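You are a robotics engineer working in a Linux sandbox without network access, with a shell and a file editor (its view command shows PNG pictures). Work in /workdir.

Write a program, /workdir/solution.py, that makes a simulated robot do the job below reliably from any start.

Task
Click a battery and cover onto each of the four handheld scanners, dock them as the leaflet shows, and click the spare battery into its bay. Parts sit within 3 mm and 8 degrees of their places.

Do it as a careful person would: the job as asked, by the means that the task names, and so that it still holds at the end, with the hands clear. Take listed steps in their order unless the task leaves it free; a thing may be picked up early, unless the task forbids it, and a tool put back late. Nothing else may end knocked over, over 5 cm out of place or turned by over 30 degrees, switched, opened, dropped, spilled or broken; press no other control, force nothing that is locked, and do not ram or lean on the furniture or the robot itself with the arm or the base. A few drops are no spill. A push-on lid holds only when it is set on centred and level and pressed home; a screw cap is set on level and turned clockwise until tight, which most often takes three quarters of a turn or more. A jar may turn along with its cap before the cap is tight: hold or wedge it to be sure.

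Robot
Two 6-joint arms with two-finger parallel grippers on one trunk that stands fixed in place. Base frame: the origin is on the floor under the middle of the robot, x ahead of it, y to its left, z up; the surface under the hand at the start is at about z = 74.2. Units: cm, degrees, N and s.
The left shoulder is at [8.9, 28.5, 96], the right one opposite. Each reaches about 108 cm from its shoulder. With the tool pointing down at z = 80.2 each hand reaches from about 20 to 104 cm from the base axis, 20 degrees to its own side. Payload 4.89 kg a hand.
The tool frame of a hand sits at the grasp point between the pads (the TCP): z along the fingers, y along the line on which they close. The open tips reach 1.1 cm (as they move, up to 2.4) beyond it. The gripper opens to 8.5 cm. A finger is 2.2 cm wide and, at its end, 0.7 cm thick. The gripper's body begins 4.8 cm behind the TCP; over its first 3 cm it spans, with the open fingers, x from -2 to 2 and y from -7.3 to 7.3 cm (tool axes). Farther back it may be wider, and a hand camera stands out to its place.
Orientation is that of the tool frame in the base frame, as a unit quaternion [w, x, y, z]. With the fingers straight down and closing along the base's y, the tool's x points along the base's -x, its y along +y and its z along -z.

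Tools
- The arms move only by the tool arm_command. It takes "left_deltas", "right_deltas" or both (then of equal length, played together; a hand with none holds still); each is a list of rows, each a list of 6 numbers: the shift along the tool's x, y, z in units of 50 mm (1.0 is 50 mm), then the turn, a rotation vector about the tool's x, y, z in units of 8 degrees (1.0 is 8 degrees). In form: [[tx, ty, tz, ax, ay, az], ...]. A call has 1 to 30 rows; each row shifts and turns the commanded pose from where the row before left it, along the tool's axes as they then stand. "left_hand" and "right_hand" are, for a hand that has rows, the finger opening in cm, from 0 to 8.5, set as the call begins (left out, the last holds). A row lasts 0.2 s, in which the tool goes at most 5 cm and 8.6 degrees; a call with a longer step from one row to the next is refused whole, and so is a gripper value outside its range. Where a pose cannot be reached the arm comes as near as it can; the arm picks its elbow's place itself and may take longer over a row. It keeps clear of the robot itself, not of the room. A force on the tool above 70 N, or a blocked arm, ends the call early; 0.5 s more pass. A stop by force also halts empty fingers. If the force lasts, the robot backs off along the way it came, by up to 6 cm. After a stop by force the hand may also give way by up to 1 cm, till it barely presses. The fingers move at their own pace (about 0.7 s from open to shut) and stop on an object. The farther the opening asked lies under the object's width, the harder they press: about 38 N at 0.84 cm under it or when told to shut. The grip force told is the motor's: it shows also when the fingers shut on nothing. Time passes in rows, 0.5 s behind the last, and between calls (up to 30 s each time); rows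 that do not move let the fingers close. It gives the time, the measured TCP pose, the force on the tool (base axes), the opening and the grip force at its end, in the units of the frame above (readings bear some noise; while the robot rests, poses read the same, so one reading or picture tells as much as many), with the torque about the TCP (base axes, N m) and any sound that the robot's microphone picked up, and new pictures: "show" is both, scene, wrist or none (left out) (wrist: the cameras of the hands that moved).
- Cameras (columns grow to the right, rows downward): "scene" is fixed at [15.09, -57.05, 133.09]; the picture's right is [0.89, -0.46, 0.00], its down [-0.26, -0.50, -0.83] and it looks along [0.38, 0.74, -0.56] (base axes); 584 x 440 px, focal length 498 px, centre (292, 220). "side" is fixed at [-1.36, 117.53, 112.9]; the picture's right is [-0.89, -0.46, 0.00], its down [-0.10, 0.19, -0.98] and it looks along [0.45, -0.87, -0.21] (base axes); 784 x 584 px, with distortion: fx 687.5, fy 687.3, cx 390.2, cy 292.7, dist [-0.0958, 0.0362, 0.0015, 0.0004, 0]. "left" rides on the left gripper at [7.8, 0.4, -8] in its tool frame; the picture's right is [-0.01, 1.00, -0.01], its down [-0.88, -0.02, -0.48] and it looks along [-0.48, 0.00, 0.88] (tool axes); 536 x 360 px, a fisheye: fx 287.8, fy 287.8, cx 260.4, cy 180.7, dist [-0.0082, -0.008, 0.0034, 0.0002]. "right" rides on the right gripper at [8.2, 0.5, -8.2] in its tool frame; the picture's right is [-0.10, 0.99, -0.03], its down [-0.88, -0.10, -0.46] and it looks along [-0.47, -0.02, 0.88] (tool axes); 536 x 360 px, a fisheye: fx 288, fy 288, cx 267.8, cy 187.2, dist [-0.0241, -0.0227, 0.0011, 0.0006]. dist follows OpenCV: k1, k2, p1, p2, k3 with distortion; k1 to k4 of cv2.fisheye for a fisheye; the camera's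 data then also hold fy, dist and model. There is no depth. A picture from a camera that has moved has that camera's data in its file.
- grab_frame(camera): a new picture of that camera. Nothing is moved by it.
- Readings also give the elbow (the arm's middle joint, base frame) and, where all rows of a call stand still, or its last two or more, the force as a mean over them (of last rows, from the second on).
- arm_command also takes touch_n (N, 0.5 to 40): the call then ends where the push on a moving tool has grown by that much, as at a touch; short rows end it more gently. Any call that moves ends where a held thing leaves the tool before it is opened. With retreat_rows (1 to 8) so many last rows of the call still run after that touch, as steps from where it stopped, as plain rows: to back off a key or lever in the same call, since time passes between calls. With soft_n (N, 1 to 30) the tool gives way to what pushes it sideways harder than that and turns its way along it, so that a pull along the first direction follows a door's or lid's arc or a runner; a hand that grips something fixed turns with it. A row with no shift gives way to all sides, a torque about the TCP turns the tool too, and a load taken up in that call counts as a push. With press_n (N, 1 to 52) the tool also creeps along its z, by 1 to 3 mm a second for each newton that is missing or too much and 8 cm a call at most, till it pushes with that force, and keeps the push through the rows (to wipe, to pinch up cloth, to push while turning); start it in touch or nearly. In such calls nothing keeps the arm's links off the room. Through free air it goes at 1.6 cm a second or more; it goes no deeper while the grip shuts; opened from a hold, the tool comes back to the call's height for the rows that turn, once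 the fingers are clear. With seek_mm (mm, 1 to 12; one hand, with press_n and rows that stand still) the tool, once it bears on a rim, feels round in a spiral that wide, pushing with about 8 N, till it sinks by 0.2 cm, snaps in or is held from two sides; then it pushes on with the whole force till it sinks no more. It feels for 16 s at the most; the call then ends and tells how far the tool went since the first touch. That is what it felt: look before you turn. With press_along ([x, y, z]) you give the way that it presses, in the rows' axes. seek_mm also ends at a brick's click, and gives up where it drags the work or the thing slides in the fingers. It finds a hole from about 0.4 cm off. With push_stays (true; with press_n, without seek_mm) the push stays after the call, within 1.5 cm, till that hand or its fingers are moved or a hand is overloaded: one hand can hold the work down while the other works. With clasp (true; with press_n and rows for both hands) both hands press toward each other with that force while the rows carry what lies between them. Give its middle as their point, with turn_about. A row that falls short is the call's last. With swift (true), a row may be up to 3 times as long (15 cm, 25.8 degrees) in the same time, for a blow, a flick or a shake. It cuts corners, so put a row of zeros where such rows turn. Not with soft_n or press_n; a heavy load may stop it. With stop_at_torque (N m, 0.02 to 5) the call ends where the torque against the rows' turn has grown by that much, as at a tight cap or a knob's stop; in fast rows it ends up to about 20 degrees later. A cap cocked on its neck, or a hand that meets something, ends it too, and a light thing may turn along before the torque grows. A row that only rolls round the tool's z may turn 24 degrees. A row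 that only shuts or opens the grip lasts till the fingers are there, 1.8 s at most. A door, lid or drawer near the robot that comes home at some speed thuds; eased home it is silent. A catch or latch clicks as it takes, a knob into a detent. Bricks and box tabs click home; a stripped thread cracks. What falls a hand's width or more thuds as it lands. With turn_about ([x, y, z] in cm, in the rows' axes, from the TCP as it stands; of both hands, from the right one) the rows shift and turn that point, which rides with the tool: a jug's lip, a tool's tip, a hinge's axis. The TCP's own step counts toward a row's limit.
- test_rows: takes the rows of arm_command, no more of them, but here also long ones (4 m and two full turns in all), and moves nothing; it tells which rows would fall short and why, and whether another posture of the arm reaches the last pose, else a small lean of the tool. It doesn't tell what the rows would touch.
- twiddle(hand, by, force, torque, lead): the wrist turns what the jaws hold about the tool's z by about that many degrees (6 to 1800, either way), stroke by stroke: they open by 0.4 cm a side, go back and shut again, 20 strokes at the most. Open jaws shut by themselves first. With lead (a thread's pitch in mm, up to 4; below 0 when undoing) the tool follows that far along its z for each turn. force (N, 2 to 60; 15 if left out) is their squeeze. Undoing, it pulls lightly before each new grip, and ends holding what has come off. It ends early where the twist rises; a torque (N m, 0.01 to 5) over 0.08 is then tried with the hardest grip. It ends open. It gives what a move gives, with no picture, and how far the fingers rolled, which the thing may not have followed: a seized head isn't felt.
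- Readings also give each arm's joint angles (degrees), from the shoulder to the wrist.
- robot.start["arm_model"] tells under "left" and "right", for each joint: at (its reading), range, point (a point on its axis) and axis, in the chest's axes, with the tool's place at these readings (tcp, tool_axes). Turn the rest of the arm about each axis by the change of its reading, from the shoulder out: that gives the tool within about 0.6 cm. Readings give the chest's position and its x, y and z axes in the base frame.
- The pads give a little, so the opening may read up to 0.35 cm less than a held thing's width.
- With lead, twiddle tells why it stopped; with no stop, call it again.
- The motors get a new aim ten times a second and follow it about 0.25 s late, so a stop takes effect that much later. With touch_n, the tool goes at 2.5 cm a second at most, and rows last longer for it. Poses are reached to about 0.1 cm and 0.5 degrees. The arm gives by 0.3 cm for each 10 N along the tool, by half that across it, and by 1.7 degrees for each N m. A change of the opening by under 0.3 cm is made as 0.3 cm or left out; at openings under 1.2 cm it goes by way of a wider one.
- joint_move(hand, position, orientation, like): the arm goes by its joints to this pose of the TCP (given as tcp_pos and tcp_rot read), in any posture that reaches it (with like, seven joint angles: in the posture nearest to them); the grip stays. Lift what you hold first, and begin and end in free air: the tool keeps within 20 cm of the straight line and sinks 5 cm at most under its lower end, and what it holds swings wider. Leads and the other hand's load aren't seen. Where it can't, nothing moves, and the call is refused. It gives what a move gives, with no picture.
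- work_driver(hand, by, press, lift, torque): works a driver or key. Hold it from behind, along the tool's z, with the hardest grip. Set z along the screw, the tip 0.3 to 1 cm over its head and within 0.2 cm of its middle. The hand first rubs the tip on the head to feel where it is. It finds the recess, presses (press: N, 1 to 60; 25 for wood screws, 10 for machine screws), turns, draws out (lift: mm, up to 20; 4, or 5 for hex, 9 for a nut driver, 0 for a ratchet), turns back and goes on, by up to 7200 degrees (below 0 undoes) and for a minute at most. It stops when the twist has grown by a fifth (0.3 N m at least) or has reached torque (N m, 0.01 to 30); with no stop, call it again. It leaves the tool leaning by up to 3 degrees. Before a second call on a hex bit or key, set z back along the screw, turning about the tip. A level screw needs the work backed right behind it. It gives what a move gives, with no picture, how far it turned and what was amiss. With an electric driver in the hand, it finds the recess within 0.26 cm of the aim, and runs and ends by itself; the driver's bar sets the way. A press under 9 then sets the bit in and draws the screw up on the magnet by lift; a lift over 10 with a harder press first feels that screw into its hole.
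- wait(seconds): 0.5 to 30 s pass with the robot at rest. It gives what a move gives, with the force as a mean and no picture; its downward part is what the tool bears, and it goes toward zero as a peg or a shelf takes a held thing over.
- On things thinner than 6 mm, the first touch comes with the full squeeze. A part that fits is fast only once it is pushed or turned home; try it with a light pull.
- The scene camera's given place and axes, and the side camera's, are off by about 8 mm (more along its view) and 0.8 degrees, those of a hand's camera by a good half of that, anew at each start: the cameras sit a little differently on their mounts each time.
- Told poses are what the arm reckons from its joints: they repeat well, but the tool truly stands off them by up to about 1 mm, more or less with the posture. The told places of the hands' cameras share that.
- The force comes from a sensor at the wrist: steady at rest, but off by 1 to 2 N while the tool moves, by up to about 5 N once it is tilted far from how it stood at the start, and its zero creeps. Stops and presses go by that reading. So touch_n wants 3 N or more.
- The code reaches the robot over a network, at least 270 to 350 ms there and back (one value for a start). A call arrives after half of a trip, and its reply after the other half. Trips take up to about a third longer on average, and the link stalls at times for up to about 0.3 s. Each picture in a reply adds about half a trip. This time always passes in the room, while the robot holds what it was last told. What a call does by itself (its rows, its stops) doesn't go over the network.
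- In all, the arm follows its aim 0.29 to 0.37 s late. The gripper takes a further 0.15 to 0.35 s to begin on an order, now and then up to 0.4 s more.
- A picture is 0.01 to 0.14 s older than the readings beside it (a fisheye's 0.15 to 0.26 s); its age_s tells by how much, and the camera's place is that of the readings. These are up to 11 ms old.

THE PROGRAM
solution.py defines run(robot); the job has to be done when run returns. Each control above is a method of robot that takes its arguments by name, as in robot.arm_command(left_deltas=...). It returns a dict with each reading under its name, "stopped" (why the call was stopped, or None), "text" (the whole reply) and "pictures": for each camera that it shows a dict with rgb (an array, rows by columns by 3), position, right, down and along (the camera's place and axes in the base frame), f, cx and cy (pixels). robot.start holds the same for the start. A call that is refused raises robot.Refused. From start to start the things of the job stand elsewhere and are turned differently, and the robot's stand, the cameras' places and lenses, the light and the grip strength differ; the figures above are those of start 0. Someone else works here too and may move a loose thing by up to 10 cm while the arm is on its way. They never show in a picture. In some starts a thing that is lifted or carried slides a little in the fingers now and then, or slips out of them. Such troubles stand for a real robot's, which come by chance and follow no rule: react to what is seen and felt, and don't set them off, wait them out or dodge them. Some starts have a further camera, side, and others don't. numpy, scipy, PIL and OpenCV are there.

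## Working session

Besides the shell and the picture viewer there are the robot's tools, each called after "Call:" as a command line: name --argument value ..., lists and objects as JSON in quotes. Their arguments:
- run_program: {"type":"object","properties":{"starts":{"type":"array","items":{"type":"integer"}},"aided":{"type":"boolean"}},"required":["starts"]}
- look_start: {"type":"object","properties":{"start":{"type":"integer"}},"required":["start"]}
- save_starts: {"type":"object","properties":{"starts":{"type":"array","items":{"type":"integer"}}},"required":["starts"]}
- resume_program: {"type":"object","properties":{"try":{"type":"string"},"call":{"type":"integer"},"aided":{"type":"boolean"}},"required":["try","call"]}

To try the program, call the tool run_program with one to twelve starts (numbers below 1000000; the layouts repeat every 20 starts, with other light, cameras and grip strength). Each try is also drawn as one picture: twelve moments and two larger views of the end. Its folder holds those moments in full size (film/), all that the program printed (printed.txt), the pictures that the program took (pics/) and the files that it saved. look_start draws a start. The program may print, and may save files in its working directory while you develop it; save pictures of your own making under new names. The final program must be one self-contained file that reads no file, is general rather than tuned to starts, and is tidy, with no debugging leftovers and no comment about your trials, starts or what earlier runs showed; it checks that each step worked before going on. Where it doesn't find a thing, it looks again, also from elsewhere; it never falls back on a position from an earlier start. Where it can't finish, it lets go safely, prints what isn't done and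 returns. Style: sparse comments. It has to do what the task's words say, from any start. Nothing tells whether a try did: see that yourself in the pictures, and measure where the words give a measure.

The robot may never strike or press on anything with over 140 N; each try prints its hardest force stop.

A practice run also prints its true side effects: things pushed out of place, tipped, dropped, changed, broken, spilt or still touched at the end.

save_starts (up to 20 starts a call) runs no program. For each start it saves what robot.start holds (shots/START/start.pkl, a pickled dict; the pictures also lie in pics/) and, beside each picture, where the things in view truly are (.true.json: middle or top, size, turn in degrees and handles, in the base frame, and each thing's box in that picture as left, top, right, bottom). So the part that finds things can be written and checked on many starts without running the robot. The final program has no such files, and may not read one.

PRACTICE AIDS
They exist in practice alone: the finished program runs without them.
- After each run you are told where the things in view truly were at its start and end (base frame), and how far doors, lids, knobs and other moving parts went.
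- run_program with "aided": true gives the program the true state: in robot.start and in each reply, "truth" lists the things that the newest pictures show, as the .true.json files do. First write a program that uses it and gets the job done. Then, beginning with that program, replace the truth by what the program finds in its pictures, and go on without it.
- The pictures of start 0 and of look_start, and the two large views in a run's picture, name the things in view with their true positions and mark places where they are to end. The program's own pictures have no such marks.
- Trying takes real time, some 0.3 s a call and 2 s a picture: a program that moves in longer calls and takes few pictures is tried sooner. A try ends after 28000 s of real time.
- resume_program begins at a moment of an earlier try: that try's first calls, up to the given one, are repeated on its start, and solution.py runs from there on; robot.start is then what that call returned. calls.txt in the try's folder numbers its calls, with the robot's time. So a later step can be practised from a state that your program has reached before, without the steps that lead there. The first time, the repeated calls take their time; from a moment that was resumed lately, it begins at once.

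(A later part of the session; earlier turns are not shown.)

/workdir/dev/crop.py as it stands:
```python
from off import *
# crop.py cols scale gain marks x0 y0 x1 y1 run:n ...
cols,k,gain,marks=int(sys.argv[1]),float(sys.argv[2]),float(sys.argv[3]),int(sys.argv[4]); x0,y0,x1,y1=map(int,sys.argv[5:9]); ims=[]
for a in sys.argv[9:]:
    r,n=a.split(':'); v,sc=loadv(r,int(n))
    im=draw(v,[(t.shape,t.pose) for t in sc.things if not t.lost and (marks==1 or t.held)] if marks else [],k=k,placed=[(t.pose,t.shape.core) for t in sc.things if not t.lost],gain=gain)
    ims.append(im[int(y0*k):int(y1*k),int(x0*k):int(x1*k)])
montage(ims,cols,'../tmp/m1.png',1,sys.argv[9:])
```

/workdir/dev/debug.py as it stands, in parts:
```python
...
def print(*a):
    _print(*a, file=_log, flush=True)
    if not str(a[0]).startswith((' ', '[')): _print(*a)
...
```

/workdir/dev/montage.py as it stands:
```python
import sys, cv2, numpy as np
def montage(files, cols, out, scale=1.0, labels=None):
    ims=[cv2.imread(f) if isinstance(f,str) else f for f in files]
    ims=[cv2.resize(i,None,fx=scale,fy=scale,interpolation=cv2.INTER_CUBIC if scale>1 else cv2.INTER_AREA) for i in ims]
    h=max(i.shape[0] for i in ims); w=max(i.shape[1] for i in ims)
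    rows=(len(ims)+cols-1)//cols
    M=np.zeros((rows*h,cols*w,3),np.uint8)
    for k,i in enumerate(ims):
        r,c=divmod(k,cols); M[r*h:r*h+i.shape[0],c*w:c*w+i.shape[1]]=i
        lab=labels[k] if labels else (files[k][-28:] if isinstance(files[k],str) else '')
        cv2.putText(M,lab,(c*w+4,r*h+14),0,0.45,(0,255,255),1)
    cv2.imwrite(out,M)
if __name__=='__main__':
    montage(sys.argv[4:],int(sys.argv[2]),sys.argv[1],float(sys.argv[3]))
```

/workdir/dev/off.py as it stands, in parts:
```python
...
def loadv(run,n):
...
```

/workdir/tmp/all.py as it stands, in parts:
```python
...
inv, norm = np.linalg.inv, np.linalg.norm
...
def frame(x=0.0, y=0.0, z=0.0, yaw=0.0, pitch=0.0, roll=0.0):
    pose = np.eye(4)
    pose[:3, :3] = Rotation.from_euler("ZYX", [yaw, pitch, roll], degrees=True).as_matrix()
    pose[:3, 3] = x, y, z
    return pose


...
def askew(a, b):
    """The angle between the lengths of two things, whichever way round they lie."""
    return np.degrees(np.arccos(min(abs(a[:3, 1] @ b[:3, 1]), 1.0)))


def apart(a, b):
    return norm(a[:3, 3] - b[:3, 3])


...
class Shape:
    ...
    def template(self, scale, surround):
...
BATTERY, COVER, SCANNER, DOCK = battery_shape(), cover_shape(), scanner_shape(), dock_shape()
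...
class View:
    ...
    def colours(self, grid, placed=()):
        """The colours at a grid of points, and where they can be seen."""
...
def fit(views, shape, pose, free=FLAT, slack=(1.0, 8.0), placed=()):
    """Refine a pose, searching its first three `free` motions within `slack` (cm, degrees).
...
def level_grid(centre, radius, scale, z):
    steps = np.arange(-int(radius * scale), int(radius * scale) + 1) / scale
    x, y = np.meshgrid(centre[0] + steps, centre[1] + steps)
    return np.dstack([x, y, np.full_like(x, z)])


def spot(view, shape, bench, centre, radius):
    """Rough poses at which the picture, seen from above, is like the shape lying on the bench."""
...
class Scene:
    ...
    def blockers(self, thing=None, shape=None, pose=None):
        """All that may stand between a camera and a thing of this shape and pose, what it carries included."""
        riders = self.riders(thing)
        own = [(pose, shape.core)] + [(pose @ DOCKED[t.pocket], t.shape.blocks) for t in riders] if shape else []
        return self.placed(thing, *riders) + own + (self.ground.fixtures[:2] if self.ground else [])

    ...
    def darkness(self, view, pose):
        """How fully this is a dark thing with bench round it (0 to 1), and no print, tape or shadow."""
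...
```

```bash
cd /workdir/runs; grep -B5 -A12 "missed" 024_start226/log.txt | cut -c1-170; echo; grep -B5 -A5 missed 024_start229/log.txt | cut -c1-170; echo; head -60 024_start228/log.txt | cut -c1-150; grep -c press_home 024*/log.txt; grep -c relocate 024*/log.txt
```

```text
      #47 nudge [46.24 15.32 77.52] [-2.63  3.68 20.8 ] True
      #48 nudge [46.21 15.29 77.52] [0.46 1.88 0.51] True
    v18 confirm LOADED(45.6,15.4,-98) True sup 1.00 shown 0.97 err [ 0.09 -0.02 -0.09] yaw -0.4 tilt 0
[156s #51] pick right BATTERY(54.3,-21.9,16) grip(w3.6,p1.8,lean0,c0.0)
    v19 confirm BATTERY(54.3,-21.8,16) True sup 1.00 shown 1.00 err [-0.13  0.01 -0.04] yaw -0.3 tilt 0
the right hand missed the battery
[177s #59] pick right BATTERY(54.3,-21.8,16) grip(w3.6,p1.8,lean0,c0.0)
    v20 confirm BATTERY(54.3,-21.8,16) False sup 0.00 shown 0.99 err [ 4.57  7.51 -0.04] yaw 7.7 tilt 0
    v20 search BATTERY []
    v20 FIND BATTERY(54.3,-21.8,16) False err [ 4.57  7.51 -0.04] yaw 7.7 tilt 0
a battery is no longer in its place
[184s #61] hunt BATTERY(54.3,-21.8,16)
[184s #61] inspect . 32 0
    v21 search BATTERY [(0.91, 49.6, -29.4, 8)]
    v21 FIND BATTERY(49.6,-29.4,8) True err [-0.07 -0.07 -0.04] yaw -0.1 tilt 0
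[189s #63] pick right BATTERY(49.6,-29.4,8) grip(w3.6,p1.8,lean0,c0.0)
    v22 confirm BATTERY(49.6,-29.4,8) True sup 1.00 shown 1.00 err [-0.05 -0.11 -0.04] yaw -0.2 tilt 0
[204s #69] insert right [SCANNER(47.3,-14.4,-80)]

      #48 nudge [69.04 35.16 77.75] [-2.31 -0.34 30.01] True
      #49 nudge [69.05 35.16 77.76] [0.1  0.26 1.5 ] True
    v18 confirm LOADED(68.4,35.1,-83) True sup 1.00 shown 0.97 err [-0.01 -0.   -0.1 ] yaw 0.4 tilt 0
[158s #52] pick left BATTERY(52.7,37.0,31) grip(w3.6,p1.8,lean0,c0.0)
    v19 confirm BATTERY(52.7,37.0,32) True sup 1.00 shown 1.00 err [-0.04  0.09 -0.15] yaw -0.5 tilt 0
the left hand missed the battery
[174s #59] pick left BATTERY(52.7,37.0,32) grip(w3.6,p1.8,lean0,c0.0)
    v20 confirm BATTERY(52.7,37.0,32) False sup 0.00 shown 1.00 err [ 4.56  5.49 -0.15] yaw 1.5 tilt 0
    v20 search BATTERY [(0.78, 48.0, 31.4, 30)]
    v20 FIND BATTERY(48.0,31.4,30) True err [-0.06 -0.1  -0.15] yaw 0.1 tilt 0
[182s #61] pick left BATTERY(48.0,31.4,30) grip(w3.6,p1.8,lean0,c0.0)

[0s #0] survey
[0s #0] overview
    v12 confirm DOCK(72.7,16.1,-89) True sup 0.92 shown 0.90 err [ 0.02  0.01 -0.1 ] yaw -0.2 tilt 0
[75s #27] inspect . 21
    v13 search COVER []
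[111s #30] inspect . 21
    v14 search COVER [(0.61, 53.8, -14.4, 9), (0.47, 54.0, -15.5, 9)]
[115s #32] inspect . 21
    v15 search COVER [(0.41, 61.8, -11.8, 19), (0.41, 61.8, -11.8, 19)]
[118s #34] inspect . 21
    v16 search COVER []
[122s #36] overview
[146s #46] inspect . 21
    v21 search COVER [(0.38, 61.8, -11.9, 19)]
[161s #48] inspect . 21
    v22 search COVER []
[166s #50] inspect . 21
    v23 search COVER []
[170s #52] overview
[195s #62] inspect . 21
    v28 search COVER []
[210s #64] inspect . 21
    v29 search COVER []
[213s #66] inspect . 21
    v30 search COVER [(0.33, 61.8, -11.8, 19)]
[216s #68] inspect . 21
    v31 search COVER []
[219s #70] inspect . 21
    v32 search COVER []
[222s #72] inspect . 21
    v33 search COVER []
[225s #74] overview
not all four covers are in sight
[251s #84] survey
[251s #84] overview
    v49 confirm DOCK(72.7,16.1,-89) True sup 0.91 shown 0.90 err [ 0.03  0.02 -0.09] yaw -0.2 tilt 0
[326s #111] inspect . 21
    v50 search COVER [(0.59, 62.0, -12.4, 19), (0.59, 62.0, -12.4, 19), (0.33, 61.8, -11.8, 19)]
[356s #114] inspect . 21
    v51 search COVER [(0.63, 53.9, -14.3, 9), (0.62, 53.9, -14.3, 9), (0.61, 53.9, -14.3, 9)]
[358s #116] pick left BATTERY(44.8,49.0,102) grip(w3.6,p1.8,lean0,c0.0)
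    v52 confirm BATTERY(44.8,48.9,102) True sup 1.00 shown 1.00 err [ 0.02  0.14 -0.04] yaw -0.0 tilt 0
[377s #123] insert left [SCANNER(51.9,30.7,-67)]
    v53 grip BATTERY shift [ 0.07  0.01 -0.03] turn [-0.45 -0.   -0.17] sup 1.00/1.00 shown 1.00 err [ 0.03  0.15 -0.08] yaw 0.3 tilt 0
    v53 confirm SCANNER(51.8,30.8,-67) True sup 0.93 shown 0.39 err [-0.05  0.15 -0.09] yaw -0.1 tilt 0
      #127 touch_n=6 z=79.38 F=[0.1, 0.1, 0.6] op=3.6 heard=None 
      #128 nudge [52.49 30.96 79.36] [-1.44  0.01 10.48] False
      #129 nudge [52.5  30.96 79.34] [-3.35 -0.56 23.57] False
      #130 nudge [52.44 30.93 79.25] [-2.34 -1.48 33.51] True
      #131 nudge [52.35 30.96 79.24] [ 0.18 -0.18  0.54] True
    v54 confirm LOADED(51.7,30.7,-67) True sup 0.99 shown 0.97 err [-0.02  0.12 -0.09] yaw -0.5 tilt 0
[396s #134] pick left BATTERY(65.4,44.0,36) grip(w3.6,p1.8,lean0,c0.0)
    v55 confirm BATTERY(65.3,43.9,36) True sup 1.00 shown 1.00 err [ 0.    0.14 -0.04] yaw -0.1 tilt 0
[411s #140] insert left [SCANNER(56.8,16.6,-157)]
    v56 grip BATTERY shift [-0.07 -0.02  0.04] turn [ 0.09  0.   -0.16] sup 1.00/1.00 shown 1.00 err [0.08 0.11 0.01] yaw 0.3 tilt 0
    v56 confirm SCANNER(56.8,16.6,-157) True sup 0.86 shown 0.42 err [ 0.01  0.13 -0.09] yaw -0.7 tilt 0
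      #144 touch_n=6 z=79.36 F=[-0.2, 0.2, 0.4] op=3.6 heard=None 
      #145 nudge [57.05 15.95 79.34] [-0.31  0.17  9.4 ] False
      #146 nudge [57.07 15.95 79.33] [-3.41  1.37 21.63] False
      #147 nudge [57.04 15.97 79.22] [-5.74  2.39 31.85] True
024_start218/log.txt:0
024_start222/log.txt:0
024_start223/log.txt:0
024_start224/log.txt:0
024_start225/log.txt:0
024_start226/log.txt:0
024_start227/log.txt:7
024_start228/log.txt:0
024_start229/log.txt:0
024_start230/log.txt:0
024_start231/log.txt:0
024_start233/log.txt:0
024_start218/log.txt:0
024_start222/log.txt:0
024_start223/log.txt:0
024_start224/log.txt:0
024_start225/log.txt:0
024_start226/log.txt:0
024_start227/log.txt:0
024_start228/log.txt:0
024_start229/log.txt:0
024_start230/log.txt:0
024_start231/log.txt:0
024_start233/log.txt:0
```

```bash
cd /workdir/dev; python3 crop.py 2 1.4 1.6 0 0 0 536 360 024_start228:14 024_start228:15 024_start228:30 024_start228:50; grep -B16 -A10 -m2 "press_home" ../runs/024_start227/log.txt | cut -c1-150
```

```text
      #43 nudge [ 63.35 -15.74  78.31] [-0.61  0.77  3.15] True
    v15 confirm LOADED(62.6,-15.9,-73) True sup 1.00 shown 0.97 err [ 0.05  0.01 -0.04] yaw -0.5 tilt 0
[144s #46] pick left BATTERY(54.8,32.5,143) grip(w3.6,p1.8,lean0,c0.0)
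    v16 confirm BATTERY(54.9,32.3,143) True sup 1.00 shown 1.00 err [-0.03 -0.02  0.01] yaw 0.1 tilt 0
[164s #53] insert left [SCANNER(60.1,17.5,-100)]
    v17 grip BATTERY shift [-0.1  -0.02  0.05] turn [ 0.33 -0.    0.11] sup 1.00/1.00 shown 0.93 err [ 0.02  0.04 -0.  ] yaw 0.4 tilt 0
    v17 confirm SCANNER(60.1,17.5,-100) True sup 0.97 shown 0.43 err [-0.04  0.05 -0.04] yaw 0.0 tilt 0
      #57 touch_n=6 z=78.61 F=[0.1, 0.0, 0.2] op=3.59 heard=None 
      #58 nudge [60.78 17.26 78.6 ] [-0.46 -0.48 10.81] False
      #59 nudge [60.79 17.25 78.59] [-2.54 -0.13 20.31] False
      #60 nudge [60.81 17.23 78.58] [-5.68  0.92 32.27] False
      #61 nudge [60.8  17.22 78.27] [-1.62  0.39 35.05] False
      #62 nudge [60.81 17.23 78.09] [-0.41 -1.32 42.23] False
      #63 nudge [60.78 17.27 78.11] [ 1.44 -0.57  2.96] False
    v18 confirm SCANNER(60.1,17.5,-100) True sup 1.00 shown 0.96 err [ 0.04  0.05 -0.04] yaw -0.1 tilt 0
    v18 confirm BATTERY(60.8,17.3,-100) True sup 0.99 shown 1.00 err [ 0.12  0.05 -0.11] yaw -0.1 tilt 0
[190s #66] press_home BATTERY(60.8,17.3,-100) SCANNER(60.1,17.5,-100)
      #68 touch_n=6 z=79.62 F=[0.8, -0.2, 1.0] op=0.0 heard=None 
      #69 nudge [60.86 17.34 79.6 ] [-1.43  0.55 11.44] False
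      #70 nudge [60.86 17.34 79.58] [-2.65 -0.14 20.5 ] False
      #71 nudge [60.86 17.35 79.57] [-3.9  -0.6  31.55] False
      #72 nudge [60.86 17.34 79.56] [-3.21  0.73 42.27] False
      #73 nudge [60.85 17.33 79.48] [-3.27 -0.39 51.11] True
      #74 nudge [60.89 17.32 79.51] [0.32 0.14 2.88] True
    v19 confirm LOADED(60.1,17.4,-100) True sup 0.92 shown 0.97 err [ 0.03 -0.02 -0.04] yaw -0.1 tilt 0
[214s #76] pick left BATTERY(64.8,35.0,40) grip(w3.6,p1.8,lean0,c0.0)
    v20 confirm BATTERY(64.7,34.9,40) True sup 1.00 shown 1.00 err [-0.14  0.08  0.01] yaw -0.4 tilt 0
[232s #82] insert left [SCANNER(60.8,5.8,-72)]
    v21 grip BATTERY shift [-0.1   0.03  0.08] turn [ 0.32 -0.    0.04] sup 1.00/1.00 shown 0.92 err [0.03 0.11 0.03] yaw -0.1 tilt 0
    v21 confirm SCANNER(60.7,5.8,-72) True sup 1.00 shown 0.37 err [-0.07  0.11 -0.04] yaw 0.1 tilt 0
      #86 touch_n=6 z=78.61 F=[0.0, 0.1, 0.6] op=3.59 heard=None 
      #87 nudge [61.41  5.93 78.59] [-0.22 -0.13  9.88] False
      #88 nudge [61.42  5.91 78.58] [-2.38  0.75 19.23] False
      #89 nudge [61.41  5.88 78.58] [-2.05  2.65 29.8 ] False
      #90 nudge [61.44  5.91 78.31] [-3.82  1.71 34.85] False
      #91 nudge [61.42  5.9  78.08] [-2.06  2.97 39.58] False
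      #92 nudge [61.37  5.88 78.09] [1.5  0.71 2.33] False
    v22 confirm SCANNER(60.8,5.8,-72) True sup 1.00 shown 0.95 err [-0.03  0.07 -0.04] yaw -0.2 tilt 0
    v22 confirm BATTERY(61.4,6.0,-72) True sup 0.99 shown 1.00 err [ 0.09  0.08 -0.11] yaw -0.1 tilt 0
[258s #95] press_home BATTERY(61.4,6.0,-72) SCANNER(60.8,5.8,-72)
      #97 touch_n=6 z=79.61 F=[0.3, -0.2, 0.6] op=0.0 heard=None 
      #98 nudge [61.46  6.   79.6 ] [-1.71  1.16 10.52] False
      #99 nudge [61.48  6.02 79.6 ] [-2.64  1.21 19.18] False
      #100 nudge [61.48  6.03 79.58] [-3.49  0.89 29.67] False
      #101 nudge [61.47  6.02 79.56] [-2.9   2.63 39.72] False
      #102 nudge [61.39  6.03 79.48] [-2.69  1.72 47.81] True
      #103 nudge [61.38  6.05 79.5 ] [ 0.61 -0.42  2.52] True
    v23 confirm LOADED(60.8,5.7,-72) True sup 0.93 shown 0.97 err [-0.01  0.01 -0.04] yaw -0.2 tilt 0
[281s #105] pick left BATTERY(73.9,33.8,167) grip(w3.6,p1.8,lean0,c0.0)
    v24 confirm BATTERY(73.8,33.6,167) True sup 1.00 shown 1.00 err [ 0.04 -0.05  0.01] yaw 0.5 tilt 0
```

View /workdir/tmp/m1.png

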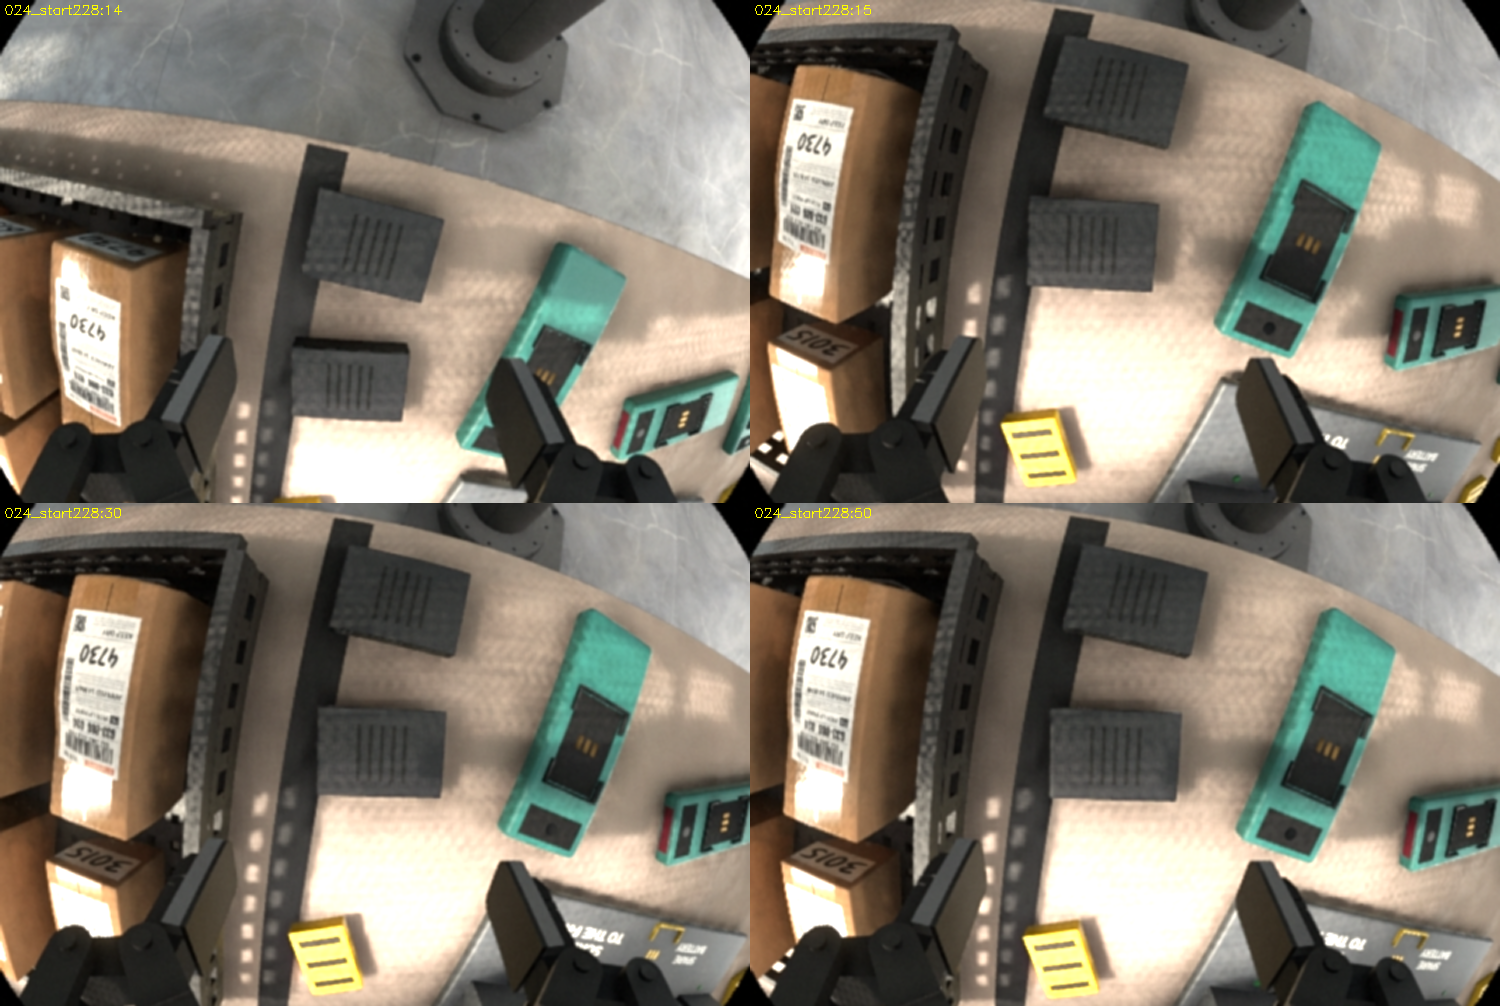

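```bash
cd /workdir/dev; cat t19.py; cat > t25.py <<'E'
from off import *
for n in (14,15,30,50):
    v,sc=loadv('024_start228',n)
    for u in v.truth:
        if u['name']=='battery cover' and u['centre'][1]<0 and u['centre'][0]<70:
            sc.things=[t for t in sc.things if t.shape is not COVER]
            q=frame(*u['centre'][:2],sc.bench,u['yaw']); p,s,sh=fit([v],COVER,q,slack=(0.2,2),placed=sc.blockers(None,COVER,q))
            print(n,u['centre'],'truth sup',round(s,2),'dark',round(sc.darkness(v,p),2),(inv(q)@p)[:2,3])
            for l,r in spot(v,COVER,sc.bench,q[:2,3],8):
                if apart(r,q)<3:
                    p,s,sh=fit([v],COVER,r,placed=sc.blockers(None,COVER,r)); print('     like',round(float(l),2),(inv(q)@r)[:2,3],round(askew(q,r)),'->',(inv(q)@p)[:2,3],round(askew(q,p)),round(s,2),round(sh,2),round(sc.darkness(v,p),2))
E
OMP_NUM_THREADS=1 python3 t25.py
```

```text
from off import *
ims=[];L=[]
for a in sys.argv[1:]:
    r,n=a.split(':'); v,sc=loadv(r,int(n))
    print(a,'bench',round(sc.bench,2),[t['foot_top_z'][0] for t in v.truth if 'cover' in t['name']][:1],'mount',v.hand.mount_error*[1,1,1,57,57,57],'known',[t.pose[:2,3].round(0).tolist() for t in sc.all(COVER)])
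    T=[frame(*t['centre'][:2],sc.bench,t['yaw']) for t in v.truth if t['name']=='battery cover']
    T=[q for q in T if all(apart(q,t.pose)>1 for t in sc.all(COVER)) and v.frames(q[:3,3])]
    for q in T:
        pl=sc.blockers(None,COVER,q)
        for sl in ((0.3,2),(1,8)):
            p,su,sh=fit([v],COVER,q,slack=sl,placed=pl); print('   ',q[:2,3],'fit',(inv(q)@p)[:2,3],round(su,2),round(sh,2),'dark',round(sc.darkness(v,p),2),'room',sc.has_room(COVER,q))
        print('    spot',[(round(float(l),2),round(apart(p,q),1)) for l,p in spot(v,COVER,sc.bench,q[:2,3],10) if apart(p,q)<3])
    ims.append(draw(v,[(COVER,q) for q in T],k=1.3,gain=1.5)); L.append(a)
montage(ims,2,'../tmp/m1.png',1,L)
14 [53.9, -14.4, 75.6] truth sup 0.86 dark 1.0 [-0.05  0.05]
     like 0.61 [-0.45  1.02] 87 -> [-1.13  1.95] 89 0.29 0.97 0.08
     like 0.6 [-0.45 -1.02] 3 -> [-0.04  0.05] 0 0.86 0.98 1.0
     like 0.59 [-1.   -1.22] 21 -> [-1.54 -1.52] 14 0.21 1.0 0.32
     like 0.59 [-0.73 -1.4 ] 9 -> [-0.04 -1.15] 0 0.62 0.97 1.0
     like 0.59 [-0.73  1.4 ] 81 -> [-1.13  1.94] 89 0.28 0.98 0.08
     like 0.59 [-0.63 -2.47] 87 -> [-1.25 -2.17] 90 0.34 1.0 0.54
     like 0.57 [-0.09 -1.58] 15 -> [ 0.83 -1.15] 0 0.43 0.97 0.39
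     like 0.56 [-0.58  1.71] 75 -> [-1.14  1.95] 89 0.3 0.99 0.08
     like 0.56 [-0.65 -2.41] 75 -> [-1.24 -2.17] 90 0.34 1.0 0.54
     like 0.55 [-0.58  1.29] 21 -> [-1.    2.47] 17 0.16 0.98 0.08
     like 0.55 [-0.34  1.07] 9 -> [-0.04  0.05] 0 0.86 0.98 1.0
     like 0.54 [-1.09 -1.68] 33 -> [-0.26 -1.16] 31 0.2 1.0 0.54
     like 0.54 [-0.54  1.4 ] 69 -> [-1.37  1.64] 74 0.2 0.97 0.08
     like 0.54 [-0.6  -2.63] 81 -> [-1.24 -2.17] 90 0.34 1.0 0.54
     like 0.53 [-0.57  0.96] 33 -> [-0.97  1.18] 36 0.21 1.0 0.2
     like 0.52 [-0.44  1.34] 63 -> [-1.01  2.42] 68 0.22 0.97 0.06
     like 0.52 [-0.26  0.97] 15 -> [-0.04  0.05] 0 0.85 0.99 1.0
     like 0.52 [-0.55  0.97] 3 -> [-0.04  0.05] 0 0.86 0.97 1.0
     like 0.52 [-0.71  1.41] 45 -> [-0.81  1.52] 50 0.2 1.0 0.11
     like 0.51 [ 0.01 -1.12] 27 -> [-0.3  -0.11] 27 0.23 1.0 0.58
     like 0.51 [-0.45  0.89] 27 -> [0.41 0.95] 33 0.25 0.96 0.18
     like 0.51 [-0.4   1.53] 57 -> [-0.74  1.54] 65 0.17 1.0 0.11
     like 0.5 [-0.15  1.41] 51 -> [0.98 1.28] 43 0.23 0.97 0.1
     like 0.5 [-0.24  1.09] 39 -> [1.02 1.33] 45 0.25 0.97 0.08
     like 0.49 [-0.5  -2.87] 69 -> [-1.24 -2.78] 76 0.16 1.0 0.24
     like 0.48 [-0.71 -2.12] 45 -> [-1.42 -2.63] 52 0.15 1.0 0.2
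     like 0.48 [-0.69 -2.45] 63 -> [-2.07 -2.64] 68 0.11 1.0 0.08
     like 0.47 [-0.59 -2.77] 57 -> [-1.42 -2.57] 54 0.16 1.0 0.22
14 [62.0, -12.5, 75.6] truth sup 0.89 dark 1.0 [-0.01 -0.08]
     like 0.62 [1.18 1.37] 7 -> [-0.02  0.52] 0 0.59 0.96 0.42
     like 0.6 [ 0.97 -1.52] 89 -> [ 1.22 -2.  ] 84 0.29 1.0 0.36
     like 0.6 [0.87 1.58] 5 -> [-0.02  1.13] 0 0.55 0.96 0.36
     like 0.59 [ 0.75 -1.2 ] 77 -> [ 1.74 -2.06] 90 0.19 1.0 0.27
     like 0.56 [ 0.87 -1.87] 79 -> [ 1.79 -1.91] 83 0.27 1.0 0.27
     like 0.54 [1.6  1.57] 19 -> [1.82 1.47] 12 0.28 1.0 0.16
     like 0.54 [1.54 2.47] 89 -> [1.25 2.45] 81 0.37 1.0 0.24
     like 0.53 [ 0.59 -0.95] 5 -> [-0.02 -0.08] 0 0.89 0.98 1.0
     like 0.53 [ 0.48 -1.33] 65 -> [ 1.38 -2.61] 61 0.22 0.97 0.12
     like 0.53 [1.   1.87] 17 -> [-0.01  2.31] 0 0.4 0.97 0.16
     like 0.52 [ 1.03 -1.2 ] 31 -> [ 1.74 -1.66] 27 0.24 1.0 0.27
     like 0.52 [ 1.05 -1.19] 67 -> [ 2.03 -1.71] 74 0.2 1.0 0.32
     like 0.51 [ 0.77 -0.81] 17 -> [-0.02 -0.08] 0 0.89 0.98 1.0
     like 0.51 [ 0.86 -1.23] 55 -> [ 1.44 -1.08] 58 0.19 1.0 0.67
     like 0.51 [ 1.1  -1.02] 43 -> [ 1.14 -1.79] 57 0.22 0.99 0.3
     like 0.51 [ 0.6 -1.7] 53 -> [-0.58 -1.49] 48 0.28 0.94 0.22
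     like 0.5 [ 1.09 -1.43] 19 -> [-0.03 -1.27] 0 0.6 0.97 0.58
     like 0.49 [ 0.48 -0.87] 29 -> [-0.36 -0.37] 25 0.27 0.95 0.5
     like 0.49 [1.   2.74] 79 -> [0.95 2.51] 90 0.28 1.0 0.18
     like 0.49 [1.26 1.84] 29 -> [0.59 1.51] 22 0.26 0.97 0.5
     like 0.49 [ 0.61 -1.46] 41 -> [-0.59 -1.49] 47 0.29 0.93 0.22
     like 0.47 [1.27 2.72] 65 -> [1.77 2.16] 76 0.27 1.0 0.2
     like 0.46 [1.89 1.2 ] 31 -> [3.03 1.41] 34 0.2 1.0 0.2
15 [53.9, -14.4, 75.6] truth sup 0.86 dark 1.0 [-0.08  0.06]
     like 0.59 [ 0.05 -1.  ] 3 -> [-0.08  0.06] 0 0.86 1.0 1.0
     like 0.58 [0.08 1.5 ] 87 -> [-1.06  1.98] 88 0.24 0.98 0.14
     like 0.57 [-0.05  1.  ] 3 -> [-0.08  0.06] 0 0.86 1.0 1.0
     like 0.56 [0.26 1.56] 81 -> [1.25 1.98] 88 0.26 1.0 0.07
     like 0.55 [-0.11  1.11] 21 -> [-0.64  0.73] 15 0.21 0.98 0.36
     like 0.55 [ 0.39 -1.45] 15 -> [-0.08 -1.15] 0 0.49 0.98 1.0
     like 0.55 [-0.23 -1.48] 9 -> [-0.08 -1.15] 0 0.49 1.0 1.0
     like 0.55 [0.16 0.99] 9 -> [-0.08  0.06] 0 0.86 0.99 1.0
     like 0.55 [-0.26  0.97] 15 -> [-0.08  0.06] 0 0.86 0.99 1.0
     like 0.54 [-0.54 -1.4 ] 21 -> [-0.94 -1.14] 1 0.29 0.98 0.5
     like 0.54 [-0.09  1.58] 75 -> [-1.05  1.98] 88 0.25 0.98 0.14
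     like 0.52 [-0.1 -2. ] 87 -> [-1.33 -1.95] 89 0.32 0.9 0.3
     like 0.52 [-0.29  1.38] 33 -> [-0.42  2.5 ] 31 0.15 0.97 0.06
     like 0.51 [-0.01  1.12] 27 -> [-0.66  0.27] 17 0.23 0.97 0.42
     like 0.51 [-0.07  1.58] 69 -> [0.5  2.34] 73 0.23 0.96 0.03
     like 0.51 [-0.4  -1.53] 33 -> [-0.57 -1.62] 29 0.23 1.0 0.36
     like 0.51 [-0.16 -2.54] 75 -> [-1.22 -2.54] 77 0.17 0.91 0.07
     like 0.5 [0.24 1.56] 63 -> [1.45 1.63] 72 0.26 1.0 0.08
     like 0.5 [ 0.39 -2.47] 81 -> [ 1.21 -1.94] 90 0.4 1.0 0.54
     like 0.49 [0.   1.41] 45 -> [-0.43  1.84] 59 0.2 0.97 0.06
     like 0.49 [-0.13  1.11] 57 -> [-0.4  1.8] 57 0.19 0.96 0.08
     like 0.48 [0.24 1.09] 51 -> [1.76 0.97] 57 0.15 1.0 0.24
     like 0.48 [0.15 1.41] 39 -> [0.69 1.5 ] 55 0.14 1.0 0.1
     like 0.47 [ 0.68 -1.34] 27 -> [ 0.91 -1.89] 25 0.19 1.0 0.3
     like 0.45 [-0.35 -1.77] 45 -> [-0.87 -2.41] 44 0.15 0.95 0.2
15 [62.0, -12.5, 75.6] truth sup 0.85 dark 1.0 [ 0.01 -0.09]
     like 0.57 [ 0.37 -1.05] 7 -> [ 0.   -0.09] 0 0.86 0.98 1.0
     like 0.56 [ 0.09 -1.  ] 5 -> [ 0.01 -0.09] 0 0.85 1.0 1.0
     like 0.56 [ 0.62 -1.27] 19 -> [ 0.   -0.69] 0 0.6 0.98 0.94
     like 0.55 [ 0.97 -1.52] 89 -> [ 1.08 -2.03] 88 0.27 1.0 0.27
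     like 0.54 [ 0.64 -1.69] 77 -> [ 1.12 -2.06] 89 0.27 1.0 0.27
     like 0.54 [0.68 1.43] 7 -> [0.   1.12] 0 0.56 0.97 0.42
     like 0.53 [ 0.87 -1.87] 79 -> [ 1.27 -1.95] 84 0.23 1.0 0.39
     like 0.52 [-0.04 -1.58] 17 -> [ 0.   -0.69] 0 0.58 0.99 0.94
     like 0.52 [0.82 2.08] 5 -> [-0.    2.31] 0 0.37 0.96 0.11
     like 0.51 [ 1.03 -1.2 ] 31 -> [ 0.88 -1.24] 31 0.19 1.0 0.72
     like 0.5 [ 0.27 -1.78] 65 -> [ 1.   -2.86] 76 0.27 0.97 0.08
     like 0.5 [ 0.76 -1.39] 43 -> [ 0.44 -1.67] 41 0.22 1.0 0.22
     like 0.48 [1.04 2.48] 89 -> [1.28 2.28] 81 0.38 1.0 0.2
     like 0.48 [ 0.59 -1.38] 67 -> [ 1.26 -1.87] 82 0.22 1.0 0.39
     like 0.48 [ 0.29 -1.55] 29 -> [-0.47 -1.07] 34 0.23 0.98 0.32
     like 0.48 [1.12 1.73] 19 -> [-0.    1.71] 0 0.48 0.97 0.3
     like 0.47 [ 0.3 -2.1] 53 -> [-0.94 -2.39] 64 0.18 0.97 0.07
     like 0.47 [ 0.86 -1.23] 55 -> [ 0.88 -1.66] 60 0.2 1.0 0.32
     like 0.46 [ 0.23 -1.79] 41 -> [ 0.05 -0.82] 36 0.2 1.0 0.42
     like 0.46 [0.52 1.73] 17 -> [-0.    2.31] 0 0.36 0.98 0.11
30 [53.9, -14.4, 75.6] truth sup 0.87 dark 1.0 [-0.08  0.08]
     like 0.61 [ 0.08 -1.5 ] 3 -> [-0.09 -1.12] 0 0.57 1.0 1.0
     like 0.59 [0.08 1.5 ] 87 -> [1.26 1.94] 86 0.38 0.97 0.07
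     like 0.57 [ 0.39 -1.45] 15 -> [-0.09 -1.12] 0 0.57 0.98 1.0
     like 0.57 [0.26 1.56] 81 -> [1.25 2.07] 89 0.36 0.98 0.07
     like 0.57 [-0.23 -1.48] 9 -> [-0.09 -1.12] 0 0.57 1.0 1.0
     like 0.56 [-0.54 -1.4 ] 21 -> [-1.01 -1.9 ] 21 0.24 0.98 0.24
     like 0.56 [-0.05  1.  ] 3 -> [-0.08  0.08] 0 0.87 1.0 1.0
     like 0.55 [-0.13 -2.5 ] 87 -> [-0.59 -2.1 ] 90 0.28 0.99 0.58
     like 0.54 [-0.11  1.11] 21 -> [-0.71  0.77] 17 0.18 0.98 0.2
     like 0.54 [-0.16 -2.54] 75 -> [-1.14 -2.11] 90 0.3 0.98 0.3
     like 0.54 [-0.09  1.58] 75 -> [-1.07  1.98] 87 0.31 0.96 0.07
     like 0.54 [0.16 0.99] 9 -> [-0.08  0.08] 0 0.87 0.99 1.0
     like 0.54 [-0.4  -1.53] 33 -> [-1.02 -1.82] 23 0.24 0.96 0.22
     like 0.54 [-0.26  0.97] 15 -> [-0.91  0.08] 0 0.56 0.98 0.42
     like 0.51 [0.11 1.11] 69 -> [0.86 2.39] 69 0.23 0.97 0.05
     like 0.5 [ 0.39 -2.47] 81 -> [ 1.23 -2.08] 90 0.33 1.0 0.54
     like 0.5 [0.24 1.56] 63 -> [1.52 1.58] 70 0.17 1.0 0.07
     like 0.5 [-0.01  1.12] 27 -> [-0.58 -0.27] 23 0.25 0.97 0.5
     like 0.49 [-0.29  1.38] 33 -> [-0.63  2.41] 21 0.14 0.97 0.06
     like 0.48 [ 0.46 -2.01] 27 -> [ 1.31 -1.77] 26 0.17 1.0 0.32
     like 0.48 [0.24 1.09] 51 -> [1.22 1.16] 58 0.26 1.0 0.11
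     like 0.48 [0.   1.41] 45 -> [-0.4   1.88] 54 0.17 0.97 0.05
     like 0.48 [-0.24 -2.68] 63 -> [-1.25 -2.58] 66 0.16 0.94 0.12
     like 0.47 [-0.35 -1.77] 45 -> [-0.98 -2.56] 48 0.18 0.96 0.16
     like 0.47 [-0.13  1.11] 57 -> [-0.87  1.59] 54 0.15 0.95 0.12
     like 0.47 [0.46 1.02] 39 -> [ 0.14 -0.01] 49 0.18 0.96 0.32
30 [62.0, -12.5, 75.6] truth sup 0.81 dark 1.0 [-0.02 -0.11]
     like 0.58 [ 0.31 -1.55] 7 -> [-0.03 -1.31] 0 0.49 0.98 0.5
     like 0.58 [ 0.09 -1.  ] 5 -> [-0.02 -0.11] 0 0.81 1.0 1.0
     like 0.57 [ 0.62 -1.27] 19 -> [ 0.16 -1.29] 6 0.36 1.0 0.54
     like 0.57 [ 0.97 -1.52] 89 -> [ 1.02 -2.01] 88 0.34 0.97 0.27
     like 0.55 [ 0.64 -1.69] 77 -> [ 1.02 -2.01] 88 0.34 0.98 0.27
     like 0.54 [ 0.44 -1.43] 17 -> [-0.03 -0.71] 0 0.53 0.98 0.82
     like 0.54 [ 0.78 -1.38] 79 -> [ 1.02 -2.  ] 88 0.35 0.97 0.27
     like 0.53 [ 0.77 -1.63] 31 -> [ 0.99 -1.98] 37 0.19 1.0 0.1
     like 0.53 [0.74 1.92] 7 -> [-0.02  2.29] 0 0.33 0.96 0.12
     like 0.52 [ 0.76 -1.39] 43 -> [ 0.94 -2.02] 41 0.21 0.99 0.11
     like 0.51 [0.32 2.04] 5 -> [-0.02  2.29] 0 0.33 0.98 0.12
     like 0.5 [ 0.27 -1.78] 65 -> [ 0.98 -2.59] 76 0.16 0.98 0.18
     like 0.49 [ 0.59 -1.38] 67 -> [ 1.07 -1.7 ] 74 0.22 1.0 0.32
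     like 0.49 [ 0.29 -1.55] 29 -> [-0.53 -2.24] 25 0.22 0.96 0.05
     like 0.49 [ 0.45 -1.52] 55 -> [ 0.73 -1.59] 54 0.17 1.0 0.27
     like 0.46 [1.12 1.73] 19 -> [0.08 1.71] 3 0.37 0.97 0.42
     like 0.46 [ 0.3 -2.1] 53 -> [-1.18 -2.41] 61 0.22 0.97 0.06
     like 0.46 [ 0.23 -1.79] 41 -> [-0.73 -1.54] 44 0.18 0.97 0.3
50 [53.9, -14.4, 75.6] truth sup 0.88 dark 1.0 [-0.08  0.09]
     like 0.6 [ 0.08 -1.5 ] 3 -> [-0.09 -1.12] 1 0.51 1.0 1.0
     like 0.58 [0.08 1.5 ] 87 -> [-1.07  2.  ] 87 0.28 0.95 0.11
     like 0.58 [-0.05  1.  ] 3 -> [-0.08  0.09] 0 0.88 1.0 1.0
     like 0.57 [ 0.39 -1.45] 15 -> [ 1.11 -1.08] 2 0.3 1.0 0.5
     like 0.57 [-0.23 -1.48] 9 -> [-0.09 -1.12] 1 0.51 1.0 1.0
     like 0.56 [-0.54 -1.4 ] 21 -> [-0.58 -0.73] 21 0.21 1.0 0.67
     like 0.55 [0.26 1.56] 81 -> [1.25 1.98] 87 0.33 1.0 0.07
     like 0.55 [0.16 0.99] 9 -> [-0.08  0.09] 0 0.88 0.99 1.0
     like 0.55 [-0.11  1.11] 21 -> [-1.23  0.11] 2 0.39 0.97 0.39
     like 0.55 [-0.26  0.97] 15 -> [-0.08  0.09] 0 0.88 1.0 1.0
     like 0.53 [-0.09  1.58] 75 -> [-1.07  2.  ] 87 0.31 0.96 0.11
     like 0.53 [-0.4  -1.53] 33 -> [-0.98 -1.79] 23 0.14 0.97 0.24
     like 0.53 [-0.13 -2.5 ] 87 -> [ 0.44 -1.99] 89 0.28 1.0 0.32
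     like 0.52 [-0.16 -2.54] 75 -> [-1.27 -2.64] 78 0.18 0.92 0.11
     like 0.5 [-0.01  1.12] 27 -> [-0.5  -0.23] 23 0.25 0.97 0.5
     like 0.5 [-0.1  -2.55] 81 -> [ 0.44 -1.99] 89 0.28 1.0 0.32
     like 0.5 [0.24 1.56] 63 -> [1.66 2.13] 69 0.19 1.0 0.05
     like 0.5 [0.11 1.11] 69 -> [0.85 2.13] 83 0.25 0.97 0.07
     like 0.5 [-0.29  1.38] 33 -> [-0.82  1.  ] 24 0.15 0.99 0.18
     like 0.48 [0.24 1.09] 51 -> [1.72 1.11] 55 0.17 1.0 0.11
     like 0.47 [ 0.46 -2.01] 27 -> [-0.65 -2.09] 25 0.19 0.96 0.18
     like 0.47 [-0.35 -1.77] 45 -> [-1.1  -2.61] 52 0.12 0.95 0.14
     like 0.47 [-0.13  1.11] 57 -> [0.01 1.83] 62 0.16 0.97 0.05
     like 0.47 [0.   1.41] 45 -> [-0.93  1.28] 47 0.16 0.95 0.18
     like 0.47 [-0.04 -2.69] 69 -> [ 0.52 -2.71] 76 0.26 1.0 0.2
     like 0.46 [-0.24 -2.68] 63 -> [ 0.11 -2.63] 71 0.21 1.0 0.22
     like 0.46 [0.15 1.41] 39 -> [-0.45  0.51] 34 0.26 0.96 0.3
50 [62.0, -12.5, 75.6] truth sup 0.83 dark 1.0 [-0.02 -0.13]
     like 0.58 [ 0.31 -1.55] 7 -> [-0.02 -0.72] 0 0.56 0.98 0.82
     like 0.57 [ 0.97 -1.52] 89 -> [ 1.07 -2.  ] 89 0.31 1.0 0.24
     like 0.57 [ 0.62 -1.27] 19 -> [-0.02 -0.12] 0 0.84 0.98 1.0
     like 0.56 [ 0.13 -1.49] 5 -> [-0.02 -0.72] 0 0.56 1.0 0.82
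     like 0.55 [ 0.64 -1.69] 77 -> [ 1.06 -2.  ] 89 0.31 1.0 0.27
     like 0.54 [ 0.44 -1.43] 17 -> [-0.02 -0.72] 0 0.56 0.98 0.82
     like 0.54 [ 0.78 -1.38] 79 -> [ 1.06 -2.  ] 89 0.31 1.0 0.27
     like 0.53 [ 0.77 -1.63] 31 -> [ 0.99 -2.04] 41 0.14 1.0 0.1
     like 0.53 [0.74 1.92] 7 -> [-0.03  2.27] 0 0.44 0.96 0.12
     like 0.52 [ 0.76 -1.39] 43 -> [ 0.81 -1.95] 48 0.19 1.0 0.16
     like 0.51 [ 0.48 -1.33] 65 -> [-0.19 -1.76] 75 0.22 0.97 0.22
     like 0.5 [ 0.59 -1.38] 67 -> [ 1.36 -1.71] 73 0.17 1.0 0.22
     like 0.5 [0.82 2.08] 5 -> [-0.03  2.27] 0 0.44 0.96 0.12
     like 0.49 [ 0.29 -1.55] 29 -> [-1.05 -1.13] 38 0.27 0.97 0.22
     like 0.49 [ 0.45 -1.52] 55 -> [ 0.7 -1.9] 56 0.22 1.0 0.12
     like 0.47 [ 0.2 -1.4] 53 -> [-0.67 -1.62] 51 0.24 0.96 0.3
     like 0.47 [ 0.23 -1.79] 41 -> [-0.43 -2.19] 43 0.22 0.96 0.04
     like 0.47 [1.12 1.73] 19 -> [-0.02  1.69] 0 0.5 0.97 0.36
```

```bash
cd /workdir/dev; cat > t25.py <<'E'
from off import *
v,sc=loadv('024_start228',15)
q=frame(53.9,-14.4,sc.bench,9)
grid=level_grid(q[:2,3],8,2,sc.bench+0.85*1.63); c,seen=v.colours(grid); level=(c@COVER.tint).astype(np.float32)
t=COVER.template(2,0.0); print(t.round(1)[:,::2].T)
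turned=cv2.warpAffine(level,cv2.getRotationMatrix2D((16,16),9,1),level.shape,borderMode=cv2.BORDER_REPLICATE)
print(turned[6:27,8:25:2].T.round().astype(int))
m=cv2.matchTemplate(turned,t,cv2.TM_CCOEFF_NORMED); print(m[4:13,8:13].T)
E
OMP_NUM_THREADS=1 python3 t25.py
```

```text
[[0.  0.  0.  0.  0.  0.  0.  0.  0.  0.  0.  0.  0.  0.  0.  0.  0. ]
 [0.  0.2 1.  1.  1.  1.  1.  1.  1.  1.  1.  1.  1.  1.  1.  0.2 0. ]
 [0.  0.2 1.  1.  1.  1.  1.  1.  1.  1.  1.  1.  1.  1.  1.  0.2 0. ]
 [0.  0.2 1.  1.  1.  1.  1.  1.  1.  1.  1.  1.  1.  1.  1.  0.2 0. ]
 [0.  0.2 1.  1.  1.  1.  1.  1.  1.  1.  1.  1.  1.  1.  1.  0.2 0. ]
 [0.  0.2 1.  1.  1.  1.  1.  1.  1.  1.  1.  1.  1.  1.  1.  0.2 0. ]
 [0.  0.  0.  0.  0.  0.  0.  0.  0.  0.  0.  0.  0.  0.  0.  0.  0. ]]
[[ -89  -83  -70  -62  -44  -36  -79  -88  -86  -84  -83  -83  -81  -81  -83  -83  -85  -88  -85  -87  -87]
 [ -93  -80  -27  -26  -26  -31  -75  -80  -76  -75  -73  -72  -73  -71  -69  -70  -72  -78  -82  -84  -88]
 [ -75  -47  -19  -25  -33  -33  -34  -33  -31  -32  -31  -31  -30  -31  -32  -33  -33  -44  -71  -79  -87]
 [ -65  -47  -21  -22  -32  -34  -35  -31  -32  -32  -28  -26  -29  -32  -35  -35  -35  -47  -61  -76  -91]
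 [ -58  -50  -15  -16  -36  -33  -34  -33  -32  -28  -28  -32  -35  -36  -38  -37  -39  -50  -60  -73  -89]
 [ -51  -37  -16  -20  -33  -35  -33  -32  -27  -29  -37  -38  -35  -33  -38  -40  -43  -49  -63  -74  -90]
 [ -51  -40  -20  -24  -30  -33  -31  -29  -33  -39  -39  -38  -39  -37  -38  -40  -41  -54  -71  -83  -94]
 [ -55  -55  -19  -18  -17  -15  -54  -62  -64  -65  -67  -68  -71  -74  -75  -78  -83  -86  -91  -98  -99]
 [ -58  -46  -20  -21  -21  -23  -44  -67  -70  -71  -74  -74  -79  -80  -83  -88  -91  -96 -102 -109 -110]]
[[0.4  0.46 0.47 0.37 0.29 0.36 0.4  0.4  0.39]
 [0.46 0.53 0.55 0.45 0.38 0.47 0.52 0.5  0.45]
 [0.52 0.6  0.62 0.53 0.46 0.54 0.59 0.55 0.49]
 [0.47 0.53 0.54 0.44 0.37 0.44 0.49 0.47 0.42]
 [0.36 0.39 0.38 0.27 0.21 0.28 0.33 0.33 0.31]]
```

```bash
cd /workdir/dev; export OMP_NUM_THREADS=1; python3 crop.py 3 1.6 1.7 0 100 20 440 300 020_start216:55 020_start216:56 020_start217:56 015_start201:24 014_start5:36 020_start219:70
```

```text
Traceback (most recent call last):
  File "/workdir/dev/crop.py", line 5, in <module>
    r,n=a.split(':'); v,sc=loadv(r,int(n))
                           ~~~~~^^^^^^^^^^
  File "/workdir/dev/off.py", line 46, in loadv
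    k=next(k for k in range(13,40) if len(loadv(run,k)[1].things)==14); v0,s0=loadv(run,k); ov=[loadv(run,i)[0] for i in range(1,5)]
StopIteration
```

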